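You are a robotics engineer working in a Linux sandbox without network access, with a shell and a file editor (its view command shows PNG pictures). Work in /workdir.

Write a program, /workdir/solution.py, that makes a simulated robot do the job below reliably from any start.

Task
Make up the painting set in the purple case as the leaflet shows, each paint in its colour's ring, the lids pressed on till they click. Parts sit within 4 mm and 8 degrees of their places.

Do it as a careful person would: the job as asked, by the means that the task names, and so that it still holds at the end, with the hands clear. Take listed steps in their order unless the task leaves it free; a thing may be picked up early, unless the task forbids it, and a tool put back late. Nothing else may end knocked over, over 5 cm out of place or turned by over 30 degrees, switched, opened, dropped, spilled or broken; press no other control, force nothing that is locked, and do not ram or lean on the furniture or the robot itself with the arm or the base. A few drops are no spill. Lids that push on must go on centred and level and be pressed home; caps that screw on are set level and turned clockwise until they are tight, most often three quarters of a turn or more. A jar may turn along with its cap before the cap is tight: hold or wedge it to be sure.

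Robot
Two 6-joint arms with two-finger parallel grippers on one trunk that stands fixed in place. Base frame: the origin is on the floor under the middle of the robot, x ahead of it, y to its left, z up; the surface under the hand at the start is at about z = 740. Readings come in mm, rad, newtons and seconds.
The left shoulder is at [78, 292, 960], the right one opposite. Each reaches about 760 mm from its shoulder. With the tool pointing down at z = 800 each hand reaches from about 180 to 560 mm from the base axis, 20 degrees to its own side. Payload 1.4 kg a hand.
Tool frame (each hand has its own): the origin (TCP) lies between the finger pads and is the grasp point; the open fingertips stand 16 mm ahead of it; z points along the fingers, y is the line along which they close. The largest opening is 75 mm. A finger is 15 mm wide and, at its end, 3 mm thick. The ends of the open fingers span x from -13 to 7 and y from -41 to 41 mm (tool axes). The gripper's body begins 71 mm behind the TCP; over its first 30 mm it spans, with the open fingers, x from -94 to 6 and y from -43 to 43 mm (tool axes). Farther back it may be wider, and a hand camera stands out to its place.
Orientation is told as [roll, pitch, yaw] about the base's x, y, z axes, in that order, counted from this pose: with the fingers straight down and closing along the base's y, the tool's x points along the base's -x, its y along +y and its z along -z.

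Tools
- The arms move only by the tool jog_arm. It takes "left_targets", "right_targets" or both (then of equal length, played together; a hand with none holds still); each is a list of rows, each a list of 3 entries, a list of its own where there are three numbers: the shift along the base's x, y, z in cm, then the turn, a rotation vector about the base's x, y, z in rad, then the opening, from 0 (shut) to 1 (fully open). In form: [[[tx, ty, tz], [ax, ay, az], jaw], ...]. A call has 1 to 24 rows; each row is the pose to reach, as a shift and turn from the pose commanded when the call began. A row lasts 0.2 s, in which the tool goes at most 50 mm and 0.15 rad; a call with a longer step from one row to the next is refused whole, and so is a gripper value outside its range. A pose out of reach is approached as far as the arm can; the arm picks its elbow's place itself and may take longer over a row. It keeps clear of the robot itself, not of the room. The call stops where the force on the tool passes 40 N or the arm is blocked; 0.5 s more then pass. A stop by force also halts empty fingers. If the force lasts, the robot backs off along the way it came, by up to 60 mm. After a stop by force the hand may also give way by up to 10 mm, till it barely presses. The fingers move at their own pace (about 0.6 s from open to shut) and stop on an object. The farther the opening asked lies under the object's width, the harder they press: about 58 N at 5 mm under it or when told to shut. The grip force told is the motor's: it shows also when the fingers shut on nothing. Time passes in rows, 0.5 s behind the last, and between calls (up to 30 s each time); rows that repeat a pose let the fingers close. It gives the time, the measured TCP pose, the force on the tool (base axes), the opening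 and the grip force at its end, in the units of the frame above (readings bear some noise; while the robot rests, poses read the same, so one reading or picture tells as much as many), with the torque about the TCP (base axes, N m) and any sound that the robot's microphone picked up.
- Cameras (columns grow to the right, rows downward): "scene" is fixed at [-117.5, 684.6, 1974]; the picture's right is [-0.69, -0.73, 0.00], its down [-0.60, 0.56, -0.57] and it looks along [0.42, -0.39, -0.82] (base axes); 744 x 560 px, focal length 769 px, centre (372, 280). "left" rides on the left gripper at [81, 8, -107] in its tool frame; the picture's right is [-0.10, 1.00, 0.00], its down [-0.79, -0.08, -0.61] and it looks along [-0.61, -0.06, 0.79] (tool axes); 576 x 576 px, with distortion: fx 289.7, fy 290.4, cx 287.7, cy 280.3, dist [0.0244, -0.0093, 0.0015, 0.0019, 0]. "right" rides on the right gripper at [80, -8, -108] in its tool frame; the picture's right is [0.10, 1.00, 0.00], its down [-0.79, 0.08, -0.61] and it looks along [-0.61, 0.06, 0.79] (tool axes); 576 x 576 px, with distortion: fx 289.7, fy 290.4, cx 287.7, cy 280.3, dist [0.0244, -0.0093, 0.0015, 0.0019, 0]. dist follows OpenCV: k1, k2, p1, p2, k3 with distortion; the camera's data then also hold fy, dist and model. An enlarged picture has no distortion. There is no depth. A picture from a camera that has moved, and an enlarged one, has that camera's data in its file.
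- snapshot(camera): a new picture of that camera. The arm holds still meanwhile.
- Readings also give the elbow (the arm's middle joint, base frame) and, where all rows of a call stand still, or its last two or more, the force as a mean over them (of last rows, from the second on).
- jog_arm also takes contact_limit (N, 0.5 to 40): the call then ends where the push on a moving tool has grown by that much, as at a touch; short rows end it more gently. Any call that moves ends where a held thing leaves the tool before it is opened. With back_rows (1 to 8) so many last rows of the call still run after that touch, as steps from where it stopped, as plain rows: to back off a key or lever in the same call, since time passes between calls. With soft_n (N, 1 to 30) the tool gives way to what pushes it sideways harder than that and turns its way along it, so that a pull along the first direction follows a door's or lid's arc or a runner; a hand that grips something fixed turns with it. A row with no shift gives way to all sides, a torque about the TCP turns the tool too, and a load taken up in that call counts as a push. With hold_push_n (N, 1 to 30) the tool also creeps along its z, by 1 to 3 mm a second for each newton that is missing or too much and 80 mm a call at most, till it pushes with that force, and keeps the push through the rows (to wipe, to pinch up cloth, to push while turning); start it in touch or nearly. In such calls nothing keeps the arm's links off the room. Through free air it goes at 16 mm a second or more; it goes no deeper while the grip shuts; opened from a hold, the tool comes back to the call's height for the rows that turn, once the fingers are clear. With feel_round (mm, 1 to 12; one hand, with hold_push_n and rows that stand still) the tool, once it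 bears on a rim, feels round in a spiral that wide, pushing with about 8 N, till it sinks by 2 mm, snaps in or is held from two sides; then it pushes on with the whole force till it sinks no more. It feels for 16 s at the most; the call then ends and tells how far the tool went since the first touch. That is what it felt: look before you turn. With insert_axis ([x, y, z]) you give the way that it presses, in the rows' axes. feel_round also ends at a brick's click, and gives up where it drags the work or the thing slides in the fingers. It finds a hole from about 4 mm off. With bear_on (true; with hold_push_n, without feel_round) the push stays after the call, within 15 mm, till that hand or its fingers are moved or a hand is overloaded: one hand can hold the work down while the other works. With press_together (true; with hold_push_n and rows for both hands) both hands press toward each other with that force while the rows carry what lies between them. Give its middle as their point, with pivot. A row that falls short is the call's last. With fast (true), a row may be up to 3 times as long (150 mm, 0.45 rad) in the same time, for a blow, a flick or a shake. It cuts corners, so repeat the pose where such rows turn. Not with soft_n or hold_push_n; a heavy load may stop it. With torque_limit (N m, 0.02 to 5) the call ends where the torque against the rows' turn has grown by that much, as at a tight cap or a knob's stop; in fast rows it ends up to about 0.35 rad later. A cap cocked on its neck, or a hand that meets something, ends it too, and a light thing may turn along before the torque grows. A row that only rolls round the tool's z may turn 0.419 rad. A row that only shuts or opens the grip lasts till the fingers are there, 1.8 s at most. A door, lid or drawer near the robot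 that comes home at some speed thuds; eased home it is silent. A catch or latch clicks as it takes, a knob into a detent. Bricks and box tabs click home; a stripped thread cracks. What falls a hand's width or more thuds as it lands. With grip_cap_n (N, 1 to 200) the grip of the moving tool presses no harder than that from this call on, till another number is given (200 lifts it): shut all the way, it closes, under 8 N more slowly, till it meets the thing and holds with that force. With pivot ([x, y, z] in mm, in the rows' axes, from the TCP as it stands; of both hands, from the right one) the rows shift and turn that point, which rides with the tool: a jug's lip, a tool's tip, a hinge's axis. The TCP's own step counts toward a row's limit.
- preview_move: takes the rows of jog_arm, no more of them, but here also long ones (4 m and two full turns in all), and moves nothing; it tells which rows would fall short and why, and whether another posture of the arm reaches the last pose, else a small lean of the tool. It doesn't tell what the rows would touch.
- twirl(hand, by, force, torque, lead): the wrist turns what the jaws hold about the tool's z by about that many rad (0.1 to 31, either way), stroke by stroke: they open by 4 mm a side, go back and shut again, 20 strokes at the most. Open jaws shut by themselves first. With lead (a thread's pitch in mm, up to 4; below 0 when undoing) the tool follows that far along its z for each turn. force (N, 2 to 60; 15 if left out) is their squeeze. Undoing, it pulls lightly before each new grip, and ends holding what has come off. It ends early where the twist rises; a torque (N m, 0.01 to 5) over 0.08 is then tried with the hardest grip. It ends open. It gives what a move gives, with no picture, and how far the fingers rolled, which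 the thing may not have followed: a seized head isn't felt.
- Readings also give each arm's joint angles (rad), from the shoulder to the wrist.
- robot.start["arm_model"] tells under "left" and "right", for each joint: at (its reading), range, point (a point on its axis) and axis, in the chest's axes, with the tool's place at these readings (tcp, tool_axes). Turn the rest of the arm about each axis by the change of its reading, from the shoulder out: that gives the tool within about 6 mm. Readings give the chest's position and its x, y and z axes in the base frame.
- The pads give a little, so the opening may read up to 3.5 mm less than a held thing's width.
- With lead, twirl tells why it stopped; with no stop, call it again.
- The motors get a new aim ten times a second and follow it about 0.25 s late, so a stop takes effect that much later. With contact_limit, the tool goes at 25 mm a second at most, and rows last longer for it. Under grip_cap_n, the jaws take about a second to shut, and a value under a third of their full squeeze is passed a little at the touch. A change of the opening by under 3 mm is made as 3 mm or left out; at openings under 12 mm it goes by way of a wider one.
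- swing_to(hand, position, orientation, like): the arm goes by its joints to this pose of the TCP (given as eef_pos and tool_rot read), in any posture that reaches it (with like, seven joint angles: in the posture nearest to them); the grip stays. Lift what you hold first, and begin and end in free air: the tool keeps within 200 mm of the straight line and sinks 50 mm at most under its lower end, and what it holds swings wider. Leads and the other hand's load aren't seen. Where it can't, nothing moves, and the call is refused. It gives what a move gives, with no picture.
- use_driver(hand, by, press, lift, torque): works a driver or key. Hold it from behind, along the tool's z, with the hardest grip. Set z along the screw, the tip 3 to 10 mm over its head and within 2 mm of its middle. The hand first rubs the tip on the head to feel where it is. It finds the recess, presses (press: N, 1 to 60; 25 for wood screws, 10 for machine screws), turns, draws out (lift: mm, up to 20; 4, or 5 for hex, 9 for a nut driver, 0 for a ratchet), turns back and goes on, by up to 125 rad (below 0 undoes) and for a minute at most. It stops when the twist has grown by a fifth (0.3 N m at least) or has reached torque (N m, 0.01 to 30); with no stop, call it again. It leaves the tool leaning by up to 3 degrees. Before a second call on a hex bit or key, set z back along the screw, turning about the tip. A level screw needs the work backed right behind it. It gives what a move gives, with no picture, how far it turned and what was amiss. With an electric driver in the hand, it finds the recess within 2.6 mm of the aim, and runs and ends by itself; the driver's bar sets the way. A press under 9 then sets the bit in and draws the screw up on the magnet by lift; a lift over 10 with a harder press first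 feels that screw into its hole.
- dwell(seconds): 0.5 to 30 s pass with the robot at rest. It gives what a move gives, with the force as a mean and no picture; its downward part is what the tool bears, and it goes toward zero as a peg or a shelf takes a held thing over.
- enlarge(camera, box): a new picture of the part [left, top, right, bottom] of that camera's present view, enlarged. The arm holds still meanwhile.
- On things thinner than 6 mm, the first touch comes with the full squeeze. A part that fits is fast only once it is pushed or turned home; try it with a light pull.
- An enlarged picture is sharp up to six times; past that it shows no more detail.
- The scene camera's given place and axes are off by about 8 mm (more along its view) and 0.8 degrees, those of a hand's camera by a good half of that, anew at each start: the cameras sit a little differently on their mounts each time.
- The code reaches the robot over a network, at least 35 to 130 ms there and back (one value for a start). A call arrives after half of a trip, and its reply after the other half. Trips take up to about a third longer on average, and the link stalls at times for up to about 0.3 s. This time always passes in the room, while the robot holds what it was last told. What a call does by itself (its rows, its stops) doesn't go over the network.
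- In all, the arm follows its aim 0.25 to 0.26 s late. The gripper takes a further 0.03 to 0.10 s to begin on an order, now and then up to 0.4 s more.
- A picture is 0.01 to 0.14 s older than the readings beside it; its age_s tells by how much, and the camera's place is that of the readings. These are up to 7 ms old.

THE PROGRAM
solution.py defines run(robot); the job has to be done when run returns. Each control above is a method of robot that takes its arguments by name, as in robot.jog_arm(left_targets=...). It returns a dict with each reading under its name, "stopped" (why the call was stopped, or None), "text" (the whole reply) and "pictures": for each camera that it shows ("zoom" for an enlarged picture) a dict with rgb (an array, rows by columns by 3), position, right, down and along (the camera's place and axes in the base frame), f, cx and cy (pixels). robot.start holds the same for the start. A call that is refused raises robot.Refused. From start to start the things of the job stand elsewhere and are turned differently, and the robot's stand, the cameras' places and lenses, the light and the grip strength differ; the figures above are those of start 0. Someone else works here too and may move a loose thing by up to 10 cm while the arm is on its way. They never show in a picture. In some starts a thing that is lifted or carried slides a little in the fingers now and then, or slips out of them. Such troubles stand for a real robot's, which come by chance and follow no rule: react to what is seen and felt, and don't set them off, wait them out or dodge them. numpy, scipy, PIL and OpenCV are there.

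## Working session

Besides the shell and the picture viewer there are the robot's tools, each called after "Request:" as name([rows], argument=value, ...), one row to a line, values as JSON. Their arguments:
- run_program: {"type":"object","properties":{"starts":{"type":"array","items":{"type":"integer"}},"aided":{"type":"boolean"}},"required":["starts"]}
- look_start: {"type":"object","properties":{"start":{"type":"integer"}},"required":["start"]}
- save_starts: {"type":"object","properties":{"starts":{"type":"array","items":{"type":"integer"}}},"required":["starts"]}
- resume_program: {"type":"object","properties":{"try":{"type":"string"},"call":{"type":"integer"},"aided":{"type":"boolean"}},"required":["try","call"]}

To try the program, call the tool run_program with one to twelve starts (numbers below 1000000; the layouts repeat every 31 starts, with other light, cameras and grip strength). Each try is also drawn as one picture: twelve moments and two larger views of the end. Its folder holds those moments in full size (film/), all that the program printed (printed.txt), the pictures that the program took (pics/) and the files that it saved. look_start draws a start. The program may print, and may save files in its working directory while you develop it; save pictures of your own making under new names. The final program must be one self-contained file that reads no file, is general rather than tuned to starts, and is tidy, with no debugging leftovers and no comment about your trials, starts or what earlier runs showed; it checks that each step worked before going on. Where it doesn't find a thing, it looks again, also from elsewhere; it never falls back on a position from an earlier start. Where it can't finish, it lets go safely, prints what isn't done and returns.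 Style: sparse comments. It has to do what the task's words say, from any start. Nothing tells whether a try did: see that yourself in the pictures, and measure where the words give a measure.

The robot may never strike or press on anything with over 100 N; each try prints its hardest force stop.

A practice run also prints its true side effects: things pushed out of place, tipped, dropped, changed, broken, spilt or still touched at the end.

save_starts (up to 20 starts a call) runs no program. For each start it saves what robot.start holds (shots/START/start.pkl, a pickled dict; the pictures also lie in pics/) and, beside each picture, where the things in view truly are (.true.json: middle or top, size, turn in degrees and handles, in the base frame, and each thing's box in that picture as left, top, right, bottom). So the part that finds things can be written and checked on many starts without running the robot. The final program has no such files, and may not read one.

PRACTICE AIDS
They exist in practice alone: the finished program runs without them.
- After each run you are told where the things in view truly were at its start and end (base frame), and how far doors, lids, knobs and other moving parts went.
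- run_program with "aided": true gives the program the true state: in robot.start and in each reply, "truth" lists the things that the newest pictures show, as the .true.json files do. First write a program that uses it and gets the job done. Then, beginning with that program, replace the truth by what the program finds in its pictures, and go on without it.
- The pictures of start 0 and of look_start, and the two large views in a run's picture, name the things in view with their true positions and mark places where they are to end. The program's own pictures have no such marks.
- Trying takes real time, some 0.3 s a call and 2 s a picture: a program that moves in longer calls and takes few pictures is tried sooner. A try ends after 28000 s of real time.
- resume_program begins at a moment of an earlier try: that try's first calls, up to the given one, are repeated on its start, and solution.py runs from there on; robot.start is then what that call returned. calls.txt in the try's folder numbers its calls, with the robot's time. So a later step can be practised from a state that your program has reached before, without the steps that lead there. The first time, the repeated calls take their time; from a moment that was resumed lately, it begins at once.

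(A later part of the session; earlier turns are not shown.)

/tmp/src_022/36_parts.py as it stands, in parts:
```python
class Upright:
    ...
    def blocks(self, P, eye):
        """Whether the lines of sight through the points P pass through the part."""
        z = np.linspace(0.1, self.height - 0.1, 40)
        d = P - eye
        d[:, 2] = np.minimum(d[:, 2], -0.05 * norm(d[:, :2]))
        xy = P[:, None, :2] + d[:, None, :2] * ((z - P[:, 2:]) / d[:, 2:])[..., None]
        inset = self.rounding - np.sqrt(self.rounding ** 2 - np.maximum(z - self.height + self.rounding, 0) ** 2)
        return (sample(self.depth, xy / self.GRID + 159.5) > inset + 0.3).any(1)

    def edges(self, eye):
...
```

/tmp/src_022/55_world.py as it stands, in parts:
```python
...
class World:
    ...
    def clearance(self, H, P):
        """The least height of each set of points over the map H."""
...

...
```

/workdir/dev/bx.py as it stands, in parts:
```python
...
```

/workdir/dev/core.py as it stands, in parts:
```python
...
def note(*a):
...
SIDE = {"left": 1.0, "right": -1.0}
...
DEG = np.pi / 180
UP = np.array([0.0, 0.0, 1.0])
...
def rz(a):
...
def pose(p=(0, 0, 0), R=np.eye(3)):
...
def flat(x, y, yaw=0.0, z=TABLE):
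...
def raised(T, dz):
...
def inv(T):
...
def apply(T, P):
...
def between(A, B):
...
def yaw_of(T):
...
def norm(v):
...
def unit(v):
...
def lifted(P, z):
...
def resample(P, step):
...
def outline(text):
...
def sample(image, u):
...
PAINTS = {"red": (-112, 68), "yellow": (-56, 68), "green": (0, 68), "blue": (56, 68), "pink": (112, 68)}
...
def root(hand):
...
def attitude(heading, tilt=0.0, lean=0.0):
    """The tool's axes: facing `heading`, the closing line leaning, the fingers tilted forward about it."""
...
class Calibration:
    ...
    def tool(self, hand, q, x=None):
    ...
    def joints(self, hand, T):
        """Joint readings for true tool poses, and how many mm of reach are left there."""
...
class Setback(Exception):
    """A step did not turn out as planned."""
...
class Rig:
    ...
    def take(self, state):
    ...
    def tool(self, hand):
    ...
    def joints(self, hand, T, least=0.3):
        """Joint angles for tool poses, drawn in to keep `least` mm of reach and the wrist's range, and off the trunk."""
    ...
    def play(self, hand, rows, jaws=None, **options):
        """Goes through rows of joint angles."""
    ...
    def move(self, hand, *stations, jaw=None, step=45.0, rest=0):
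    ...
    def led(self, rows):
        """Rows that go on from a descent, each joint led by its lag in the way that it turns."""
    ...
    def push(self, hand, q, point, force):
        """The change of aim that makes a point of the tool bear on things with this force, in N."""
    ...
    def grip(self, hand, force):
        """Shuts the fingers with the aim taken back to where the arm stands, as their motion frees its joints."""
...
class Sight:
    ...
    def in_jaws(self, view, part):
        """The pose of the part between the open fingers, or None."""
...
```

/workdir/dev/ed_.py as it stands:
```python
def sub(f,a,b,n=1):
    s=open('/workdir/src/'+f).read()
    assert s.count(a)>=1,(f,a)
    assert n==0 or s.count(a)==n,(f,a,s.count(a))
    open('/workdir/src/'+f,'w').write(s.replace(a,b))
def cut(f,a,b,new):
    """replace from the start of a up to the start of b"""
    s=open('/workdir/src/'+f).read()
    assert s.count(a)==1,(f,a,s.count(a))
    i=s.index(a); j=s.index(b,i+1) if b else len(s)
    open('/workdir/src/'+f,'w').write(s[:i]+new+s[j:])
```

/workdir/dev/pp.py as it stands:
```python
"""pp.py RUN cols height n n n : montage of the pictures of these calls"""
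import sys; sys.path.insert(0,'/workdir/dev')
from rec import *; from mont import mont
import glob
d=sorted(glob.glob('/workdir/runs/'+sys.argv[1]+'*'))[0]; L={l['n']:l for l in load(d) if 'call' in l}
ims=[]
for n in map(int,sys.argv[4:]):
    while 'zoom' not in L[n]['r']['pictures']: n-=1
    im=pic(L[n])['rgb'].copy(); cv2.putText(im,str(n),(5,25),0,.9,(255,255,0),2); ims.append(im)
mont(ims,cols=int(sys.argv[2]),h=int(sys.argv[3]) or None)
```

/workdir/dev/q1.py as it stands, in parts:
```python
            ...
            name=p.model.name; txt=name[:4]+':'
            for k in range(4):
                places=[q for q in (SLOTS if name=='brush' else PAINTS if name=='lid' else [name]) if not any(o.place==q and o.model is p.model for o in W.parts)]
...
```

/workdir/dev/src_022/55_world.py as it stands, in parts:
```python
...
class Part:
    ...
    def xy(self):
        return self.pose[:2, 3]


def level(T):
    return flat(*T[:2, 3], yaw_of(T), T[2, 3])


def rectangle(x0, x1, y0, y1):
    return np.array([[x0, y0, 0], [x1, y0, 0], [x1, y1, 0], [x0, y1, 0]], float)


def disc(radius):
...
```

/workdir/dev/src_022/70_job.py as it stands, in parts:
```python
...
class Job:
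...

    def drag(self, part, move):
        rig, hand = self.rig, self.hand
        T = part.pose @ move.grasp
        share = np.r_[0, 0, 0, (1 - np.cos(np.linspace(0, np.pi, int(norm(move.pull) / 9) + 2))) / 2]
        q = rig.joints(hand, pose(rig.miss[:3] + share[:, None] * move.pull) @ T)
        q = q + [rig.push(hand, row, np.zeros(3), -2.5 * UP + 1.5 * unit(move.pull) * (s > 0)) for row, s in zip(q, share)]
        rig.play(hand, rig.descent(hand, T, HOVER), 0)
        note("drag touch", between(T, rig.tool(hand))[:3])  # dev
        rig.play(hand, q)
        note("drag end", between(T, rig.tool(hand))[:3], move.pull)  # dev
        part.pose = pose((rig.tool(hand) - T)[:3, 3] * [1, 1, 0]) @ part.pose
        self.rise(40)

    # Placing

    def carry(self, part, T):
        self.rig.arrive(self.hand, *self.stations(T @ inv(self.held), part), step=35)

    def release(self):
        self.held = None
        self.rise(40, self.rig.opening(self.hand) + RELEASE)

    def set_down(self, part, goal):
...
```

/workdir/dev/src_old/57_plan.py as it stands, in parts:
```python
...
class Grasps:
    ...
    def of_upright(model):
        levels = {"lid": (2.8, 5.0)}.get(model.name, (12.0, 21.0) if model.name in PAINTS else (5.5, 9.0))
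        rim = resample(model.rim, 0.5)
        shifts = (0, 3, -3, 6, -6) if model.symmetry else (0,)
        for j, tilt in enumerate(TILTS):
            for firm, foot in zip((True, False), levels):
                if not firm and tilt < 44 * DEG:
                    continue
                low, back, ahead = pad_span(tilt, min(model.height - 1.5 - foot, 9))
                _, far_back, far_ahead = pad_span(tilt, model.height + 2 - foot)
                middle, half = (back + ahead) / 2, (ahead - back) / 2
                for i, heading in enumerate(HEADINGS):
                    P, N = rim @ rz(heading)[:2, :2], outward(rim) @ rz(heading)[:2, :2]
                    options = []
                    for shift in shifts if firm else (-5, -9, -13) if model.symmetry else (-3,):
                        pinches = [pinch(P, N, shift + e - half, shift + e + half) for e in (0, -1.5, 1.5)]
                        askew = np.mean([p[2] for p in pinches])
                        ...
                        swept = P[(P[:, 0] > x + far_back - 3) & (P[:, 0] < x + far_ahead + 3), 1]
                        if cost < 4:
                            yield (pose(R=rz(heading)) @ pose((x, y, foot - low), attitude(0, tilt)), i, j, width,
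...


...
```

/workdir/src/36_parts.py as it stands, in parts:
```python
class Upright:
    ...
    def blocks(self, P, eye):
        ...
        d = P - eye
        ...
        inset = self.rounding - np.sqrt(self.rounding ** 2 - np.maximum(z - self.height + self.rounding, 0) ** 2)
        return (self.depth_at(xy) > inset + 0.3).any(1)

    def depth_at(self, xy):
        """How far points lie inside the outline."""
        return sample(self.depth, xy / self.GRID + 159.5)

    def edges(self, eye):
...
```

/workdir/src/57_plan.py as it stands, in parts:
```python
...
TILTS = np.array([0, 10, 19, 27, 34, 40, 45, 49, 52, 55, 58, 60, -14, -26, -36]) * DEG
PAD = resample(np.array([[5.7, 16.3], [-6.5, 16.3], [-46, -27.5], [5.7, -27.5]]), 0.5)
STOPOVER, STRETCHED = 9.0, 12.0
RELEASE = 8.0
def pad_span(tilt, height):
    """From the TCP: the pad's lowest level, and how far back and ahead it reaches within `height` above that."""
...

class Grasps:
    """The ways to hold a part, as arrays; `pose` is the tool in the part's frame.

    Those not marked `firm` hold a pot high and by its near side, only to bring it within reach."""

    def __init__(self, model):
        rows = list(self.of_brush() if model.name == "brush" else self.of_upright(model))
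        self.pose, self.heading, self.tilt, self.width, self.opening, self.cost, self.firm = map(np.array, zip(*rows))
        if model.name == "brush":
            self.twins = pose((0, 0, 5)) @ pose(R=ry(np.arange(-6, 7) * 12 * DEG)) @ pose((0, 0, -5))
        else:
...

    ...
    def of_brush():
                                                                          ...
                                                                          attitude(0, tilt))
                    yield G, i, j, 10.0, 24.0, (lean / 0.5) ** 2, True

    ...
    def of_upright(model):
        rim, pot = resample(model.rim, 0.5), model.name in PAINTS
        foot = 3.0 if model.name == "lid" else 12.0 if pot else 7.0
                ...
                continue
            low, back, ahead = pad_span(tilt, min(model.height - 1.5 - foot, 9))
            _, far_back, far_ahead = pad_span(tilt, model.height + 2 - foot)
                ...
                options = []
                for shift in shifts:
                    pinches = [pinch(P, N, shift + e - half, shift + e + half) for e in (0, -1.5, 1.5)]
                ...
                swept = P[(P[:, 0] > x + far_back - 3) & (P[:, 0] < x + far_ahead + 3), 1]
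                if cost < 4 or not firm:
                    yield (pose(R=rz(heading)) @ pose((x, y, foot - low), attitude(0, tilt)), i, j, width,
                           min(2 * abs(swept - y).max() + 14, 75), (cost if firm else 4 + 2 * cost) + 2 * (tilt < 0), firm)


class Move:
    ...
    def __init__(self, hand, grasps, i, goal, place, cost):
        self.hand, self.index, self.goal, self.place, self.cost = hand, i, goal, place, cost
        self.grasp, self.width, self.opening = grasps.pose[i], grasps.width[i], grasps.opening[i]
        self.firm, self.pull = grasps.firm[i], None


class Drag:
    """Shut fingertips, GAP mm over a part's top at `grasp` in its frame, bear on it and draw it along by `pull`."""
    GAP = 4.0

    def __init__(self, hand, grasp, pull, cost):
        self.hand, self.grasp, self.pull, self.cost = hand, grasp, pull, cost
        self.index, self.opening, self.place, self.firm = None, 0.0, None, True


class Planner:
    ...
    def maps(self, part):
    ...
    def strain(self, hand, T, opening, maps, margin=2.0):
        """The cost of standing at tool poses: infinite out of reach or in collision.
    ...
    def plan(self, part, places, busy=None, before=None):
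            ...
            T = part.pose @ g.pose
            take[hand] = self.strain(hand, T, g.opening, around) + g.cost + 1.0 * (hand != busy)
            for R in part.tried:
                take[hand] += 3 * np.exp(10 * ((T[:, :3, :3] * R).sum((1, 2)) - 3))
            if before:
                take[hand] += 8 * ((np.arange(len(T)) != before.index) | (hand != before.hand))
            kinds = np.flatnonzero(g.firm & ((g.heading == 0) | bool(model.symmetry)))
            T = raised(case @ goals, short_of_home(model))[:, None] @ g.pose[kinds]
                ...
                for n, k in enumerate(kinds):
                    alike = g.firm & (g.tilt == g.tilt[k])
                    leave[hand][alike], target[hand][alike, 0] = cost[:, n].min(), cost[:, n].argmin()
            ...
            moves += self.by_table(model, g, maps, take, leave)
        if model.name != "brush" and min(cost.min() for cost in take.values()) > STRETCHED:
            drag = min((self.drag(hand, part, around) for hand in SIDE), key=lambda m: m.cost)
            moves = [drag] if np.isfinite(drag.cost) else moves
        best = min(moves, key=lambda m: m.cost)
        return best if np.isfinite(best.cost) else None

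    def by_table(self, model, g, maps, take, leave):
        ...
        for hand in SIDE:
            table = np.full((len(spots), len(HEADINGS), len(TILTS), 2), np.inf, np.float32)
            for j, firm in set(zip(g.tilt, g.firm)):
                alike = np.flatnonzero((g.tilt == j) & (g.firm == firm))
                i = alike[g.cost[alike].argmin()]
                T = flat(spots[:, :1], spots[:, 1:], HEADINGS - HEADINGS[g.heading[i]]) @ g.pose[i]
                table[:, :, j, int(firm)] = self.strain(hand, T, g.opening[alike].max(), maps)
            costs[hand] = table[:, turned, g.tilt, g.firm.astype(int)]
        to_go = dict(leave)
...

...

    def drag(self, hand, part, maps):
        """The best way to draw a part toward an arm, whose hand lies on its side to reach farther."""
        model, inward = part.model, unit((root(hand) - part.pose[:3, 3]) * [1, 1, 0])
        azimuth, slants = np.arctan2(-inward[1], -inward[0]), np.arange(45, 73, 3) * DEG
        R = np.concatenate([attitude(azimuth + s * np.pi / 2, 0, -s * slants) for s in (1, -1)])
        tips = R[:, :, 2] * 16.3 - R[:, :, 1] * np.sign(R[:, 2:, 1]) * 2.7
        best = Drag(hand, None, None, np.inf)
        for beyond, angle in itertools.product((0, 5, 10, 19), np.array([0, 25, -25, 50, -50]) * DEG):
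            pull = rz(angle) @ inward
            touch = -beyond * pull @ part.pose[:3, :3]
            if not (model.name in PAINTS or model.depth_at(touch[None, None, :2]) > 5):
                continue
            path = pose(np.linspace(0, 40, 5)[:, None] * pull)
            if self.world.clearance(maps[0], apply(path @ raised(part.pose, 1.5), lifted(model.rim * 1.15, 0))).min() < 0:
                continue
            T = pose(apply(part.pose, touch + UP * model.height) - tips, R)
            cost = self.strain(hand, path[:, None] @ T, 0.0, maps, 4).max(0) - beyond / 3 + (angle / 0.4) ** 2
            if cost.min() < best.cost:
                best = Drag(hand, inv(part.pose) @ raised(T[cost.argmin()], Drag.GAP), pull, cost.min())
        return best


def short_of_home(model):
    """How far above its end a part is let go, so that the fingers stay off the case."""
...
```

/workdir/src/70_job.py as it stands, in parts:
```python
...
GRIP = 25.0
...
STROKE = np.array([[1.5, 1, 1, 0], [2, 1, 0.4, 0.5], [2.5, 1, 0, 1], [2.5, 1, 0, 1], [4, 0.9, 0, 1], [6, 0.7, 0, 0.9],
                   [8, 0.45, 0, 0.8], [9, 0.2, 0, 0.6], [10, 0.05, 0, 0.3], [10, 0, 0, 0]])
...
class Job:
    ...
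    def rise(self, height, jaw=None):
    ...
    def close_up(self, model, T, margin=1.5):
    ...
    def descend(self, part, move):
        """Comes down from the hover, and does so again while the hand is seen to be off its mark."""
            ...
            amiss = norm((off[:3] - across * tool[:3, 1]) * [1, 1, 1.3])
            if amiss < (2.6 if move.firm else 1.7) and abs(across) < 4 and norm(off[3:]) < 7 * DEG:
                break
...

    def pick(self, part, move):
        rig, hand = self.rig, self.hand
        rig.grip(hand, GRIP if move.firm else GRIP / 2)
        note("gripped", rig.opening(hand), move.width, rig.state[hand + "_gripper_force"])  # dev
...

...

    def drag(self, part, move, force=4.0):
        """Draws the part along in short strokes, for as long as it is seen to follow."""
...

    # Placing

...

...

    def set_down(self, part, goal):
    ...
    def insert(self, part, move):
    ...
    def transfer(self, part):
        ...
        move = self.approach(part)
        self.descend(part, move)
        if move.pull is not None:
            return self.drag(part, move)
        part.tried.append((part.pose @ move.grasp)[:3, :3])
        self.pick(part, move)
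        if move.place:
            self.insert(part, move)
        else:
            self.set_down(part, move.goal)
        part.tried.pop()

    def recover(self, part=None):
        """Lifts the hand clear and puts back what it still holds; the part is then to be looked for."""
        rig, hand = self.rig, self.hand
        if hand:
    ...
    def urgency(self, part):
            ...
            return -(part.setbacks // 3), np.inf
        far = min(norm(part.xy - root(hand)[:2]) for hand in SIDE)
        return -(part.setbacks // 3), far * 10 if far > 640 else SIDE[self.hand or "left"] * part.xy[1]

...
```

```bash
cd /workdir; for s in 5 17 13 16; do echo == $s; awk '/XXX/{f=1} f' runs/023_start$s/notes.txt | grep -v "^\[[0-9]*\] \(lying\)" | cut -c1-170; done
```

```text
== 5
[56] XXX butterfly -721.11 4.00
[56] PLAN butterfly [719.4  -8. ] left 60.00 None 0.91
[62] PLAN butterfly [718.7  -9. ] left 60.00 None 0.80
[64] confirm butterfly [ 0.5  0.3 -0.6] [-0.1  0.2 -0. ] 0.93 0.72 0.66
[64] around [ 0.2  0.4 -1. ] 0.87 [-0.1 -0.3 -0.1] miss [-0.3  0.1 -0.4] [-0.5 -0.5  0.2]
[66] DRAG butterfly 4.00 tool [-7.5 10.9 -0.9] part [-4.5  9.4 -2.5  0.4  0.2 -0.3]
[68] DRAG butterfly 4.00 tool [-16.   20.9  -0.7] part None
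[70] XXX daisy -662.44 7.00
[70] PLAN daisy [721.  343.8] left 45.00 None -2.13
[73] PLAN daisy [722.  343.6] left 45.00 None -2.13
[75] confirm daisy [ 0.1  0.6 -0.2] [ 0.7 -0.5 -0.1] 0.94 0.67 0.82
[75] around [ 0.4 -0.1 -0.8] 0.28 [ 0.  -0.6  0.1] miss [ 0.2 -0.7 -0.5] [ 0.5 -0.1  1.4]
[76] STOP hest axes: [[1.0, 0.0, 0.0], [0.0, 1.0, 0.0], [0.0, 0.0, 1.0]]
stops so far: 1
stopped in row 9 (left hand): the arm was blocked (hand on something outside); the commanded pose is now the measured one
[77] SETBACK daisy stopped in row 9 (left hand): 
[78] XXX red -735.77 4.00
[78] PLAN red [ 794.5 -343.4] right 66.00 None 1.28
[85] PLAN red [ 793.9 -341.2] right 66.00 None 1.22
[87] confirm red [ 0.6 -0.3 -0.2] [0.4 0.4 0. ] 0.99 0.80 0.98
[87] around [ 2.5  0.7 -0.6] 0.45 [0.3 0.1 0.2] miss [ 2.   1.  -0.5] [ 0.2 -0.   1. ]
[89] confirm red [-0.4  0.2  0. ] [0.4 0.4 0. ] 0.97 0.81 0.95
[89] around [-0.1  0.8 -0.1] -0.11 [0.2 0.1 0.2] miss [ 0.3  0.5 -0.1] [1.8 0.8 0.6]
[91] DRAG red 4.00 tool [-14.7   1.5  -4.2] part [-12.9   1.9  -2.6   0.3   1.    0. ]
[93] DRAG red 4.00 tool [-27.1   2.1  -4.1] part [-25.2   2.6  -2.7   0.6   0.9   0. ]
[95] DRAG red 4.00 tool [-41.1   3.3  -4.1] part [-39.2   3.8  -2.6   0.4   1.    0. ]
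[97] XXX green -642.81 2.50
[97] PLAN green [ 686.3 -155.1] right 45.00 None -5.13
[101] PLAN green [ 684.5 -150.3] right 45.00 None -5.13
[103] confirm green [ 0.5 -0.4 -0.3] [ 0.2  0.  -0. ] 0.92 0.87 0.89
[103] around [ 4.  -1.1  1.2] -3.43 [ 0.1 -0.1 -0.2] miss [ 3.5 -0.7  1.5] [-0.3 -0.4  0. ]
[105] confirm green [-0.2  0.4  0.1] [0.1 0.1 0. ] 0.94 0.86 0.94
[105] around [0.4 0.  0.4] -0.54 [ 0.1 -0.3  0. ] miss [ 0.6 -0.4  0.3] [ 2.5 -1.   1.2]
[107] DRAG green 2.50 tool [-15.4  -3.6  -3.6] part [-12.9  -3.6  -0.9   0.2   0.4  -0. ]
[109] DRAG green 2.50 tool [-27.3  -6.8  -3.5] part [-24.8  -6.9  -0.6   0.1   0.6  -0. ]
[111] DRAG green 2.50 tool [-40.6  -9.9  -3.6] part [-38.1 -10.   -0.8   0.2   0.4  -0. ]
[113] XXX lid -648.25 4.00
[113] PLAN lid [ 707.1 -261. ] right 45.00 None -2.13
[116] PLAN lid [ 706.7 -256.8] right 45.00 None -2.13
[118] confirm lid [ 0.1  0.2 -0.5] [ 0.3  0.1 -0. ] 0.99 0.95 0.73
[118] around [ 3.6 -2.1  0.9] -3.09 [ 0.1 -0.3 -0.2] miss [ 3.5 -2.3  1.4] [0.4 0.1 1.2]
[120] confirm lid [0.3 0.  0.3] [ 0.4 -0.1  0. ] 1.00 0.95 0.68
[120] around [1.1 0.9 0.4] -1.11 [ 0.2 -0.5 -0. ] miss [0.8 0.9 0.1] [ 3.2 -1.7  2.4]
[122] DRAG lid 4.00 tool [-14.2  -0.1  -2.3] part [-10.1  -0.2  -2.    0.1   0.4  -0. ]
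[124] DRAG lid 4.00 tool [-28.   -2.4  -2.1] part [-22.8  -2.6  -2.    0.2   0.4  -0. ]
[126] DRAG lid 4.00 tool [-40.2  -3.   -2.5] part [-33.8  -3.2  -2.2   0.2   0.4  -0. ]
[128] clock 236.50
== 17
[40] XXX star -698.93 4.00
[40] PLAN star [728.2 504.8] left 51.00 None -1.34
[44] PLAN star [729.4 505.5] left 51.00 None -1.32
[46] confirm star [0.  0.6 0.9] [ 0.4 -0.3 -0.3] 0.94 0.58 0.68
[46] around [0.  0.3 2.2] 1.74 [ 0.1 -0.3 -0.2] miss [-0.  -0.3  1.3] [0.1 0.4 0.5]
[48] DRAG star 4.00 tool [-13.   -3.1  -1.7] part [-2.8  0.4 -1.7 -0.4 -0.  -0.2]
[50] XXX butterfly -649.65 7.00
[50] PLAN butterfly [709.4 283.3] left 45.00 None -0.94
[54] PLAN butterfly [709.3 283.1] left 45.00 None -0.94
[56] confirm butterfly [0.5 0.2 0. ] [ 0. -0. -0.] 0.92 0.70 0.71
[56] around [1.5 1.8 1.9] -2.32 [ 0.  -0.5  0.1] miss [0.9 1.6 1.9] [-0.4 -0.2 -0.8]
[57] STOP hest axes: [[1.0, 0.0, 0.0], [0.0, 1.0, 0.0], [0.0, 0.0, 1.0]]
stops so far: 1
stopped in row 9 (left hand): the arm was blocked (hand on something outside); the commanded pose is now the measured one
[58] SETBACK butterfly stopped in row 9 (left hand): 
[59] XXX pink -712.35 4.00
[59] PLAN pink [ 755.  -143.6] right 60.00 None -2.37
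[65] PLAN pink [ 754.7 -141.8] right 60.00 None -2.36
[67] confirm pink [ 0.3 -0.5  0.2] [ 0.   0.1 -0. ] 0.97 0.87 0.88
[67] around [ 1.8 -1.3 -0.3] -0.46 [ 0.2 -0.6 -0.1] miss [ 1.4 -0.8 -0.5] [ 0.1 -0.2  0.8]
[69] DRAG pink 4.00 tool [-14.9  -2.4  -3.6] part [-12.1  -3.4  -2.3  -0.1   0.6  -0. ]
[71] DRAG pink 4.00 tool [-27.3  -5.8  -3.7] part [-24.5  -6.8  -2.3  -0.    0.6  -0. ]
[73] DRAG pink 4.00 tool [-40.3  -9.3  -3.6] part [-37.5 -10.3  -2.3  -0.    0.6  -0. ]
[75] XXX blue -659.35 2.50
[75] PLAN blue [702.8 153.1] left 45.00 None -5.13
[83] PLAN blue [702.7 152. ] left 45.00 None -5.13
[85] confirm blue [ 0.4  0.9 -0.2] [ 0.1  0.3 -0. ] 0.98 0.87 1.00
[85] around [ 0.5  2.2 -1.1] 0.83 [-0.2 -0.2 -0.2] miss [ 0.1  1.3 -0.9] [ 0.1 -0.3  1.2]
[87] DRAG blue 2.50 tool [-15.1   1.2  -3.6] part [-11.9   2.6  -1.    0.3   0.4  -0. ]
[89] DRAG blue 2.50 tool [-27.9   3.5  -3.6] part [-24.7   4.9  -0.9   0.3   0.4  -0. ]
[91] DRAG blue 2.50 tool [-40.6   6.   -3.7] part [-37.4   7.4  -1.    0.3   0.4  -0. ]
[93] XXX lid -572.30 4.00
[93] PLAN lid [ 604.2 -122.8] right 45.00 None -2.13
[100] PLAN lid [ 604.1 -120.5] right 45.00 None -2.13
[102] confirm lid [0.4 0.3 0.1] [ 0.1  0.1 -0. ] 1.00 0.95 0.71
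[102] around [ 1.8 -0.5  0.9] -1.75 [ 0.4 -0.5 -0.1] miss [ 1.4 -0.7  0.8] [ 1.2 -0.3  2. ]
[104] DRAG lid 4.00 tool [-13.6  -3.9  -1.1] part [-9.9 -4.  -1.4 -0.1  0.4 -0. ]
[106] DRAG lid 4.00 tool [-25.8  -8.8  -1.4] part [-21.3  -8.6  -1.8  -0.2   0.4  -0. ]
[108] DRAG lid 4.00 tool [-38.2 -12.5  -1.2] part [-32.7 -12.3  -1.6  -0.2   0.5  -0. ]
[110] clock 213.20
== 13
[47] XXX heart -605.36 4.00
[47] PLAN heart [656.2 194.8] left 45.00 None -0.37
[53] PLAN heart [656.4 194.7] left 45.00 None -0.37
[55] confirm heart [ 0.4 -0.1  0.4] [-0.2  0.3  0.1] 0.99 0.62 0.61
[55] around [1.8 0.4 3.2] -3.47 [-0.1 -0.4  0.1] miss [1.4 0.5 2.8] [-0.2 -0.4 -0.3]
[57] DRAG heart 4.00 tool [-8.1 13.1 -2.7] part [-5.6 13.8 -1.6  0.2  0.1  0. ]
[59] DRAG heart 4.00 tool [-13.7  24.1  -2.9] part [-11.2  24.7  -1.9   0.2   0.1   0. ]
[61] DRAG heart 4.00 tool [-19.8  35.8  -2.5] part [-17.2  36.3  -1.5   0.1   0.1   0.1]
[63] XXX daisy -595.36 7.00
[63] PLAN daisy [628.9 475.4] left 45.00 None -0.94
[66] PLAN daisy [630.1 475. ] left 45.00 None -2.13
[68] confirm daisy [-0.   0.5 -0.4] [ 0.4 -0.4  0.2] 0.93 0.58 0.78
[68] around [-0.1  1.4  0.6] -0.60 [ 0.2 -0.6  0. ] miss [-0.1  0.9  1. ] [0.8 0.5 0.2]
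[69] STOP hest axes: [[1.0, 0.0, 0.0], [0.0, 1.0, 0.0], [0.0, 0.0, 1.0]]
stops so far: 1
stopped in row 8 (left hand): the arm was blocked (hand on something outside); the commanded pose is now the measured one
[70] SETBACK daisy stopped in row 8 (left hand): 
[71] XXX red -721.33 4.00
[71] PLAN red [ 769.6 -170.2] right 54.00 None 0.59
[77] PLAN red [ 767.  -167.7] right 54.00 None 0.06
[79] confirm red [ 0.7 -0.4 -0.3] [0.2 0.5 0. ] 0.99 0.86 0.80
[79] around [ 3.4 -1.5  4.2] 5.14 [ 0.2 -0.3  0.2] miss [ 2.6 -1.1  4.5] [-0.1  0.2 -1. ]
[81] confirm red [-0.1  0.4  0.9] [ 0.1  0.3 -0. ] 0.99 0.84 0.85
[81] around [-0.5  0.1  2.5] 1.75 [-0.  -0.2  0.1] miss [-0.3 -0.2  1.6] [ 2.  -0.7  2.5]
[83] DRAG red 4.00 tool [-13.8  -1.   -2.9] part [-13.5  -0.6  -2.4  -0.1   0.7   0. ]
[85] DRAG red 4.00 tool [-26.7  -3.4  -3.1] part [-26.4  -3.   -2.6  -0.    0.7   0. ]
[87] DRAG red 4.00 tool [-39.1  -6.5  -3.4] part [-38.7  -6.   -2.8  -0.    0.7   0. ]
[89] XXX pink -623.80 2.50
[89] PLAN pink [ 670.1 -169.8] right 45.00 None -5.13
[93] PLAN pink [ 669.6 -166.3] right 45.00 None -5.13
[95] confirm pink [ 0.3 -0.4 -0.1] [ 0.2  0.1 -0. ] 0.96 0.90 0.85
[95] around [ 2.7 -0.9  3.2] -3.94 [ 0.2 -0.6  0.1] miss [ 2.4 -0.5  3.2] [-0.5  0.  -0.7]
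[97] DRAG pink 2.50 tool [-14.2  -2.6  -3.2] part [-10.8  -3.3  -0.8   0.2   0.4  -0. ]
[99] DRAG pink 2.50 tool [-27.9  -5.5  -2.9] part [-24.6  -6.2  -0.7   0.2   0.4  -0. ]
[101] DRAG pink 2.50 tool [-41.4  -9.   -2.8] part [-38.   -9.7  -0.5   0.3   0.4  -0. ]
[103] XXX lid -639.06 4.00
[103] PLAN lid [654.8 -66.4] left 51.00 None -1.31
[111] PLAN lid [654.8 -66.6] left 51.00 None -1.31
[113] confirm lid [0.4 0.4 0.1] [-0.  0. -0.] 0.83 0.66 0.67
[113] around [0.3 0.1 0.3] 0.39 [-0.4 -0.8  0. ] miss [-0.1 -0.4  0.2] [ 1.2 -0.4  3. ]
[115] DRAG lid 4.00 tool [-10.2   6.4  -1.9] part [-1.9  1.2 -2.2  0.1  0.4 -0. ]
[117] clock 222.00
== 16
[40] XXX paw -699.74 4.00
[40] PLAN paw [757.8 248.5] left 51.00 None -1.34
[44] PLAN paw [758.5 248.2] left 51.00 None -1.33
[46] confirm paw [ 0.3  1.5 -0.4] [-0.5 -0.   0.4] 0.95 0.73 0.68
[46] around [ 1.3 -0.3  1.4] -1.89 [-0.1 -0.5  0.3] miss [ 0.9 -1.8  1.8] [ 0.7 -0.1  1.7]
[48] DRAG paw 4.00 tool [-12.9   0.1   0.1] part [-12.1   0.1  -1.8  -0.1  -0.1   0.3]
[50] DRAG paw 4.00 tool [-26.1   1.3   0.5] part [-25.2   1.2  -1.6  -0.2   0.2   0.2]
[52] DRAG paw 4.00 tool [-38.6   1.    0.3] part [-37.6   1.   -1.8  -0.2   0.2   0.1]
[54] XXX butterfly -655.16 7.00
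[54] PLAN butterfly [668. -56.] right 45.00 None -0.94
[61] PLAN butterfly [665.9 -52.8] left 51.00 None -0.14
[68] PLAN butterfly [666.5 -56. ] left 51.00 None -0.05
[70] confirm butterfly [ 0.7  0.5 -0.3] [-0.2 -0.   0.3] 0.95 0.67 0.68
[70] around [ 1.7 -0.4 -0.7] -0.53 [-0.5 -0.5  0.1] miss [ 1.  -0.8 -0.4] [ 0.7 -0.8  2.2]
[71] STOP est axes: [[1.0, 0.0, 0.0], [0.0, 1.0, 0.0], [0.0, 0.0, 1.0]]
stops so far: 1
stopped in row 10 (left hand): the arm was blocked (hand on something outside); the commanded pose is now the measured one
[72] SETBACK butterfly stopped in row 10 (left hand):
[73] XXX green -624.45 4.00
[73] PLAN green [ 681.9 -244. ] right 45.00 None -5.13
[80] PLAN green [ 682.3 -240.1] right 45.00 None -5.13
[82] confirm green [ 0.1  0.2 -0.3] [ 0.3 -0.1  0. ] 0.96 0.86 0.91
[82] around [ 2.2  0.1 -0.2] -1.42 [-0.2 -0.1 -0.3] miss [ 2.2 -0.1  0. ] [0.4 0.4 1.7]
[84] DRAG green 4.00 tool [-18.4  -1.9  -3.7] part [-13.6  -1.9  -2.    0.3   0.4  -0. ]
[86] DRAG green 4.00 tool [-31.3  -3.7  -3.7] part [-26.6  -3.7  -2.    0.4   0.4  -0. ]
[88] DRAG green 4.00 tool [-43.8  -4.8  -3.6] part [-39.1  -4.8  -1.9   0.4   0.4  -0. ]
[90] XXX blue -576.99 2.50
[90] PLAN blue [ 617.9 -447.3] right 45.00 None -5.13
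[93] PLAN blue [ 620.5 -444. ] right 45.00 None -5.13
[95] confirm blue [ 0.3 -0.6 -0. ] [ 0.3 -0.1  0. ] 0.98 0.89 0.82
[95] around [ 2.7 -0.5  1.1] -2.72 [-0.1 -0.4  0.1] miss [2.4 0.1 1.1] [0.1 0.1 0.4]
[97] DRAG blue 2.50 tool [-16.6   2.5  -2.5] part [-12.1   1.6  -0.7   0.5   0.2  -0. ]
[99] DRAG blue 2.50 tool [-28.9   6.2  -2.6] part [-24.4   5.2  -0.9   0.4   0.2  -0. ]
[101] DRAG blue 2.50 tool [-42.3   9.7  -2.5] part [-37.8   8.7  -0.7   0.5   0.2  -0. ]
[103] XXX lid -633.91 4.00
[103] PLAN lid [ 682.2 -178.8] right 45.00 None -2.13
[106] PLAN lid [ 681.9 -174.8] right 45.00 None -2.13
[108] confirm lid [ 0.3 -0.2  0.1] [ 0.4 -0.2  0. ] 0.99 0.94 0.66
[108] around [3.3 0.9 2.1] -3.93 [ 0.  -0.4  0.1] miss [3.1 1.1 2. ] [ 0.4 -0.1  0.5]
[110] DRAG lid 4.00 tool [-16.   -4.   -2.8] part [-11.   -2.7  -2.5   0.2   0.3  -0. ]
[112] DRAG lid 4.00 tool [-27.9  -6.1  -2.5] part [-21.3  -4.7  -2.2   0.2   0.3  -0. ]
[114] DRAG lid 4.00 tool [-40.5  -9.4  -2.7] part [-32.9  -7.7  -2.3   0.2   0.3  -0. ]
[116] clock 210.10
```

```bash
cd /workdir && python3 dev/pp.py 023_start17 4 300 44 46 48 50; cp /tmp/m.png /tmp/a.png;  python3 dev/pp.py 023_start13 4 300 111 113 115 117; cp /tmp/m.png /tmp/b.png; python3 dev/pp.py 023_start5 4 300 64 66 68 70; cp /tmp/m.png /tmp/c.png; python3 dev/pp.py 023_start16 4 300 46 48 108 110; python3 -c "
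import cv2,numpy as np
ims=[cv2.imread(f'/tmp/{n}.png') for n in 'abcm']
cv2.imwrite('/tmp/m.png',np.vstack([a[:,:1200] for a in ims]))"
```

```text
(no output)
```

View /tmp/m.png

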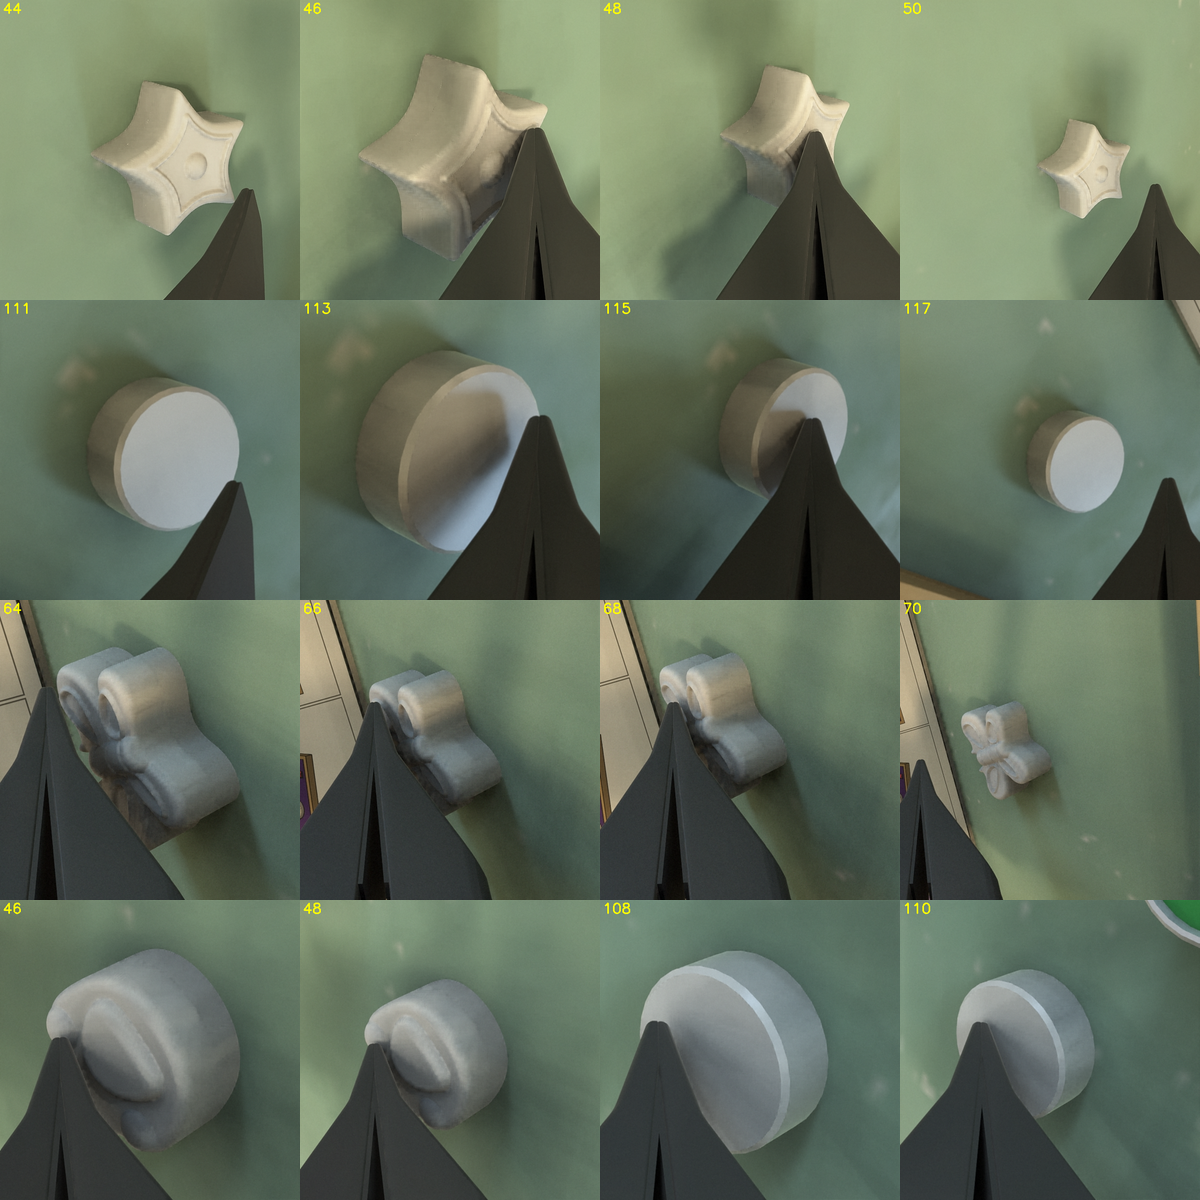

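```bash
cd /workdir/dev && python3 - <<'EOF'
from ed_ import *
cut('57_plan.py','class Grasps:','        if model.name == "brush":\n            self.twins','''class Grasps:
    """The ways to hold a part, as arrays; `pose` is the tool in the part's frame."""

    def __init__(self, model):
        rows = list(self.of_brush() if model.name == "brush" else self.of_upright(model))
        self.pose, self.heading, self.tilt, self.width, self.opening, self.cost = map(np.array, zip(*rows))
''')
sub('57_plan.py','(lean / 0.5) ** 2, True','(lean / 0.5) ** 2')
cut('57_plan.py','        rim, pot = resample(model.rim','            low, back, ahead = pad_span(tilt, min(','''        rim, foot = resample(model.rim, 0.5), 3.0 if model.name == "lid" else 12.0 if model.name in PAINTS else 7.0
        for j, tilt in enumerate(TILTS):
''')
sub('57_plan.py','for shift in shifts:','for shift in (0, 3, -3, 6, -6) if model.symmetry else (0,):')
sub('57_plan.py','if cost < 4 or not firm:','if cost < 4:')
sub('57_plan.py','(cost if firm else 4 + 2 * cost) + 2 * (tilt < 0), firm)','cost + 2 * (tilt < 0))')
sub('57_plan.py','''        self.hand, self.index, self.goal, self.place, self.cost = hand, i, goal, place, cost
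        self.grasp, self.width, self.opening = grasps.pose[i], grasps.width[i], grasps.opening[i]
        self.firm, self.pull = grasps.firm[i], None
''','''        self.hand, self.index, self.goal, self.place, self.cost = hand, i, goal, place, cost
        self.grasp, self.width, self.opening = grasps.pose[i], grasps.width[i], grasps.opening[i]
''')
sub('57_plan.py','''    GAP = 4.0

    def __init__(self, hand, grasp, pull, cost):
        self.hand, self.grasp, self.pull, self.cost = hand, grasp, pull, cost
        self.index, self.opening, self.place, self.firm = None, 0.0, None, True
''','''    GAP, STROKE, FORCE = 4.0, 13.0, 3.0
    index, opening, place = None, 0.0, None

    def __init__(self, hand, grasp, pull, cost):
        self.hand, self.grasp, self.pull, self.cost = hand, grasp, pull, cost
''')
sub('57_plan.py','''+ g.cost + 1.0 * (hand != busy)
            for R in part.tried:
                take[hand] += 3 * np.exp(10 * ((T[:, :3, :3] * R).sum((1, 2)) - 3))
''','''+ g.cost + 1.0 * (hand != busy) + part.wariness(T)
''')
sub('57_plan.py','np.flatnonzero(g.firm & ((g.heading == 0) | bool(model.symmetry)))','np.flatnonzero((g.heading == 0) | bool(model.symmetry))')
sub('57_plan.py','alike = g.firm & (g.tilt == g.tilt[k])','alike = g.tilt == g.tilt[k]')
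sub('57_plan.py','''        if model.name != "brush" and min(cost.min() for cost in take.values()) > STRETCHED:
            drag = min((self.drag(hand, part, around) for hand in SIDE), key=lambda m: m.cost)
            moves = [drag] if np.isfinite(drag.cost) else moves
        best = min(moves, key=lambda m: m.cost)
''','''        best, easiest = min(moves, key=lambda m: m.cost), min(cost.min() for cost in take.values())
        if model.name != "brush" and easiest > STRETCHED and (part.range > 620 or np.isinf(best.cost)):
            drag = min((self.drag(hand, part, around) for hand in SIDE), key=lambda m: m.cost + 2 * (m.hand != busy))
            best = drag if drag.cost < easiest + 3 else best
''')
sub('57_plan.py','STOPOVER, STRETCHED = 9.0, 12.0','STOPOVER, STRETCHED = 9.0, 8.0')
sub('57_plan.py','''len(TILTS), 2), np.inf, np.float32)
            for j, firm in set(zip(g.tilt, g.firm)):
                alike = np.flatnonzero((g.tilt == j) & (g.firm == firm))
''','''len(TILTS)), np.inf, np.float32)
            for j in set(g.tilt):
                alike = np.flatnonzero(g.tilt == j)
''')
sub('57_plan.py','table[:, :, j, int(firm)]','table[:, :, j]')
sub('57_plan.py','table[:, turned, g.tilt, g.firm.astype(int)]','table[:, turned, g.tilt]')
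cut('57_plan.py','    def drag(self, hand','def short_of_home','''    def drag(self, hand, part, maps):
        """The best way to draw a part toward an arm, if possible by its far edge. The hand lies on its side."""
        model, inward = part.model, unit((root(hand) - part.pose[:3, 3]) * [1, 1, 0])
        azimuth, slants = np.arctan2(-inward[1], -inward[0]), np.arange(45, 73, 3) * DEG
        R = np.concatenate([attitude(azimuth + s * np.pi / 2, 0, -s * slants) for s in (1, -1)])
        tips = R[:, :, 2] * 16.3 - R[:, :, 1] * np.sign(R[:, 2:, 1]) * 2.7
        rim, best = lifted(model.rim, 0) @ part.pose[:3, :3].T, Drag(hand, None, None, np.inf)
        for angle, (beyond, doubt) in itertools.product(np.array([0, 25, -25, 50, -50]) * DEG, ((5, 0), (2, 2), (-6, 7))):
            pull = rz(angle) @ inward
            path = pose(np.linspace(0, 3 * Drag.STROKE, 5)[:, None] * pull)
            if self.world.clearance(maps[0], apply(path, part.pose[:3, 3] + 1.15 * rim + 1.5 * UP)).min() < 0:
                continue
            edge = (rim[abs(rim @ np.cross(UP, pull)) < 5] @ -pull).max()
            T = pose(part.pose[:3, 3] + UP * model.height - (edge + beyond) * pull - tips, R)
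            cost = self.strain(hand, path[:, None] @ T, 0.0, maps, 4).max(0) + doubt + (angle / 0.5) ** 2 + part.wariness(T)
            if cost.min() < best.cost:
                best = Drag(hand, inv(part.pose) @ raised(T[cost.argmin()], Drag.GAP), pull, cost.min())
        return best


''')
sub('36_parts.py','''        return (self.depth_at(xy) > inset + 0.3).any(1)

    def depth_at(self, xy):
        """How far points lie inside the outline."""
        return sample(self.depth, xy / self.GRID + 159.5)
''','''        return (sample(self.depth, xy / self.GRID + 159.5) > inset + 0.3).any(1)
''')
sub('55_world.py','''        return self.pose[:2, 3]

''','''        return self.pose[:2, 3]

    @property
    def range(self):
        return min(norm(self.xy - root(hand)[:2]) for hand in SIDE)

    def wariness(self, T):
        """A cost for tool poses that are turned like those which have failed on this part."""
        return sum(3 * np.exp(10 * ((T[:, :3, :3] * R).sum((1, 2)) - 3)) for R in self.tried)

''')
sub('70_job.py','''        far = min(norm(part.xy - root(hand)[:2]) for hand in SIDE)
        return -(part.setbacks // 3), far * 10 if far > 640 else''','''        return -(part.setbacks // 3), part.range * 10 if part.range > 640 else''')
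sub('70_job.py','amiss < (2.6 if move.firm else 1.7) and','amiss < 2.6 and')
sub('70_job.py','rig.grip(hand, GRIP if move.firm else GRIP / 2)','rig.grip(hand, GRIP)')
cut('70_job.py','    def drag(self, part, move','    # Placing','''    def drag(self, part, move):
        """Draws the part along in short strokes, for as long as it is seen to follow."""
        rig, hand = self.rig, self.hand
        T, first = raised(part.pose @ move.grasp, -move.GAP), part.pose
        for stroke in range(3):
            way = move.STROKE * (stroke + np.array([[0, 0, 0, 0, 0.15, 0.5, 0.85, 1, 1]]).T)
            bear = move.FORCE * (0.4 * (way > 0) * move.pull - UP)
            bear[:2] *= 1 if stroke else np.array([[0], [0.5]])
            q = rig.joints(hand, pose(rig.miss[:3] + way * move.pull) @ T)
            rig.play(hand, rig.led(q + [rig.push(hand, row, (0, 0, 16), force) for row, force in zip(q, bear)]))
            part.pose = led = pose((rig.tool(hand) - T)[:3, 3] * [1, 1, 0]) @ first
            seen = self.sight.in_jaws(self.close_up(part.model, part.pose, 2), part)
            note("DRAG", part.model.name, "tool", (rig.tool(hand) - T)[:3, 3], "part", None if seen is None else between(first, seen) * [1, 1, 1, 57, 57, 57])  # dev
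            if seen is not None:
                part.pose = flat(*seen[:2, 3], yaw_of(seen), first[2, 3])
            if seen is None or norm(between(led, seen)[:2]) > 7:
                break
        self.rise(40)
        if between(first, part.pose)[:3] @ move.pull < 5:
            raise Setback("it does not follow the fingertips")

''')
cut('70_job.py','        self.descend(part, move)\n        if move.pull','        part.tried.pop()','''        part.tried.append((part.pose @ move.grasp)[:3, :3])
        self.descend(part, move)
        if isinstance(move, Drag):
            self.drag(part, move)
        elif move.place:
            self.pick(part, move)
            self.insert(part, move)
        else:
            self.pick(part, move)
            self.set_down(part, move.goal)
''')
EOF
cd /workdir; python3 dev/build.py; sed -i "s/p.pose=m.goal if m.pull is None.*/D=isinstance(m,Drag); p.pose=pose(39*m.pull)@p.pose if D else m.goal; txt+='D' if D else 't'/; s/range(4):/range(5):/" dev/q1.py;  (python3 dev/q1.py $(seq 0 30) > /tmp/q0.txt & BX=-20 python3 dev/q1.py $(seq 0 30) > /tmp/q1.txt; wait); cat /tmp/q0.txt; echo; cat /tmp/q1.txt
```

```text
0 L 5 blue:l57(3)Dl45
1 L 1 pink:r0(9)tl27
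2 L 1 
3 L 1 
4 L 1 
5 L 3 butt:r60(7)Dr49 red:r69(9)Dr55tl19
6 L 1 
7 L 3 hear:l34(11)tl19 red:r63(5)Dr52tl34
8 L 1 
9 L 1 
10 L 1 
11 L 1 
12 L 1 
13 L 2 red:r54(8)Dr49tl0
14 L 1 
15 L 1 
16 L 2 butt:r45(13)tr19
17 L 2 pink:r60(4)Dr49
18 L 1 
19 L 0 
20 L 1 butt:l27(11)tl0
21 L 1 
22 L 1 
23 L 2 
24 L 1 butt:l26(11)tl10
25 L 1 hear:l34(11)tl0
26 L 1 
27 L 0 
28 L 1 
29 L 1 
30 L 1 

0 L 6 star:l66(9)Dl57Dl49 blue:l63(10)Dl57Dl45
1 L 2 pink:r0(10)tl34
2 L 0 
3 L 1 
4 L 3 butt:l57(5)Dl52 gree:r57(4)Dr49 red:l57(4)Dl49
5 L 3 butt:FAIL red:FAIL
6 L 1 
7 L 3 hear:l40(12)tl27 red:r72(22)Dr66Dr52tl40
8 L 4 butt:l19(10)tl27 pink:r27(14)tl45 lid:r63(9)Dr57Dr45
9 L 2 hear:l40(11)tl0
10 L 2 star:l60(5)Dl49
11 L 0 
12 L 1 
13 L 1 red:FAIL
14 L 1 
15 L 1 
16 L 2 paw:l66(11)Dl60Dl49 butt:r49(15)tr19
17 L 4 star:l66(7)Dl52 pink:r69(12)Dr60Dr49 red:r19(11)tl27
18 L 1 
19 L 2 butt:l27(9)tr19
20 L 2 butt:l34(11)tl0
21 L 1 
22 L 1 frog:l40(12)tr10
23 L 3 blue:r63(6)Dl60Dr49
24 L 0 
25 L 1 hear:l40(12)tl0
26 L 1 
27 L 1 
28 L 1 
29 L 1 
30 L 2 butt:l34(10)tr0 yell:r51(2)Dr40
```

```bash
cd /workdir; (BX=-10 python3 dev/q1.py 0 5 7 13 16 17 8 > /tmp/q0.txt & BX=12 python3 dev/q1.py 0 5 7 13 16 17 8 > /tmp/q1.txt; wait); cat /tmp/q0.txt; echo; cat /tmp/q1.txt; python3 dev/bx.py 022 023 2>&1 | tail -14
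```

```text
0 L 5 star:l60(5)Dl49 blue:l60(5)Dl49
5 L 3 butt:r66(14)Dr54Dr49 red:r72(15)Dr63Dr52tl27
7 L 3 hear:l34(11)tl27 red:r69(9)Dr55tl34
13 L 1 red:FAIL
16 L 2 paw:l63(5)Dl49 butt:r45(13)tr19
17 L 2 star:l57(4)Dl49 pink:r63(6)Dr52
8 L 2 lid:r60(4)Dr49

0 L 5 blue:l57(3)Dl45
5 L 2 butt:r60(6)Dr49 red:r66(8)Dr55tl19
7 L 3 hear:l34(11)tl19 red:r63(5)Dr49tl34
13 L 2 red:r54(7)Dr49tl0
16 L 1 butt:r45(13)tr19
17 L 2 pink:r57(4)Dr49
8 L 1 
022_start4   l dq [ 0.7  1.1  0.2 -0.2  0.   3.2] base [-6.   5.7  1.2] short 1.7 min elbow 0.53 fk err 1.1 reach 708.0
022_start4   r dq [-0.1  1.1 -0.2  0.8  2.1  0.2] base [-12.2   3.4  -0.9] short 5.5 min elbow 0.46 fk err 1.1 reach 699.0
022_start8   l dq [ 0.5  0.4 -0.1  0.1  2.   1.5] base [ 1.2 -0.3 -1.5] short 2.8 min elbow 0.36 fk err 1.3 reach 715.0
022_start8   r dq [-0.   1.  -0.5 -0.9 -0.2 -2.2] base [-3.6  1.8 -2.3] short 0.8 min elbow 0.35 fk err 1.4 reach 711.0
022_start9   l dq [-0.6  0.7  0.2  0.1 -1.3  1.7] base [1.6 7.8 1.1] short 2.8 min elbow 0.56 fk err 1.0 reach 715.0
022_start9   r dq [-0.4  1.  -0.1 -0.  -2.   0.7] base [ 0.1  2.  -0.9] short 2.4 min elbow 0.29 fk err 1.2 reach 714.0
023_start13  l dq [-0.2  0.6 -0.  -1.7 -0.1 -1.9] base [-6.  -2.1  0.3] short 3.8 min elbow 0.71 fk err 1.0 reach 707.0
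023_start13  r dq [ 0.1  0.6 -0.3  0.  -0.2  1.6] base [ 1.8 -4.5 -1.9] short 2.6 min elbow 0.61 fk err 1.1 reach 715.0
023_start16  l dq [-0.4  0.5 -0.2  0.9 -0.8 -0.5] base [ 1.7  2.8 -1.8] short 5.6 min elbow 0.78 fk err 1.2 reach 712.0
023_start16  r dq [ 0.3  0.4  0.1  1.1 -1.   4.6] base [ 5.7 -5.3 -0.9] short 6.7 min elbow 1.03 fk err 1.3 reach 715.0
023_start17  l dq [-0.3  0.6  0.2  2.2  0.8 -3.5] base [ 6.1 -2.3 -2. ] short 10.4 min elbow 0.74 fk err 1.1 reach 712.0
023_start17  r dq [ 0.9  0.5 -0.  -1.2  3.4 -0.4] base [-7.6  6.2 -0.5] short 1.8 min elbow 0.73 fk err 0.9 reach 707.0
023_start5   l dq [-0.1  0.7  0.3  0.4 -0.2 -0.6] base [ 1.5 -3.9 -0.6] short 4.0 min elbow 0.60 fk err 1.0 reach 714.0
023_start5   r dq [-0.2  0.7 -0.5  0.7 -2.1  2. ] base [  2.2 -11.4  -2.7] short 5.2 min elbow 0.60 fk err 1.1 reach 713.0
```

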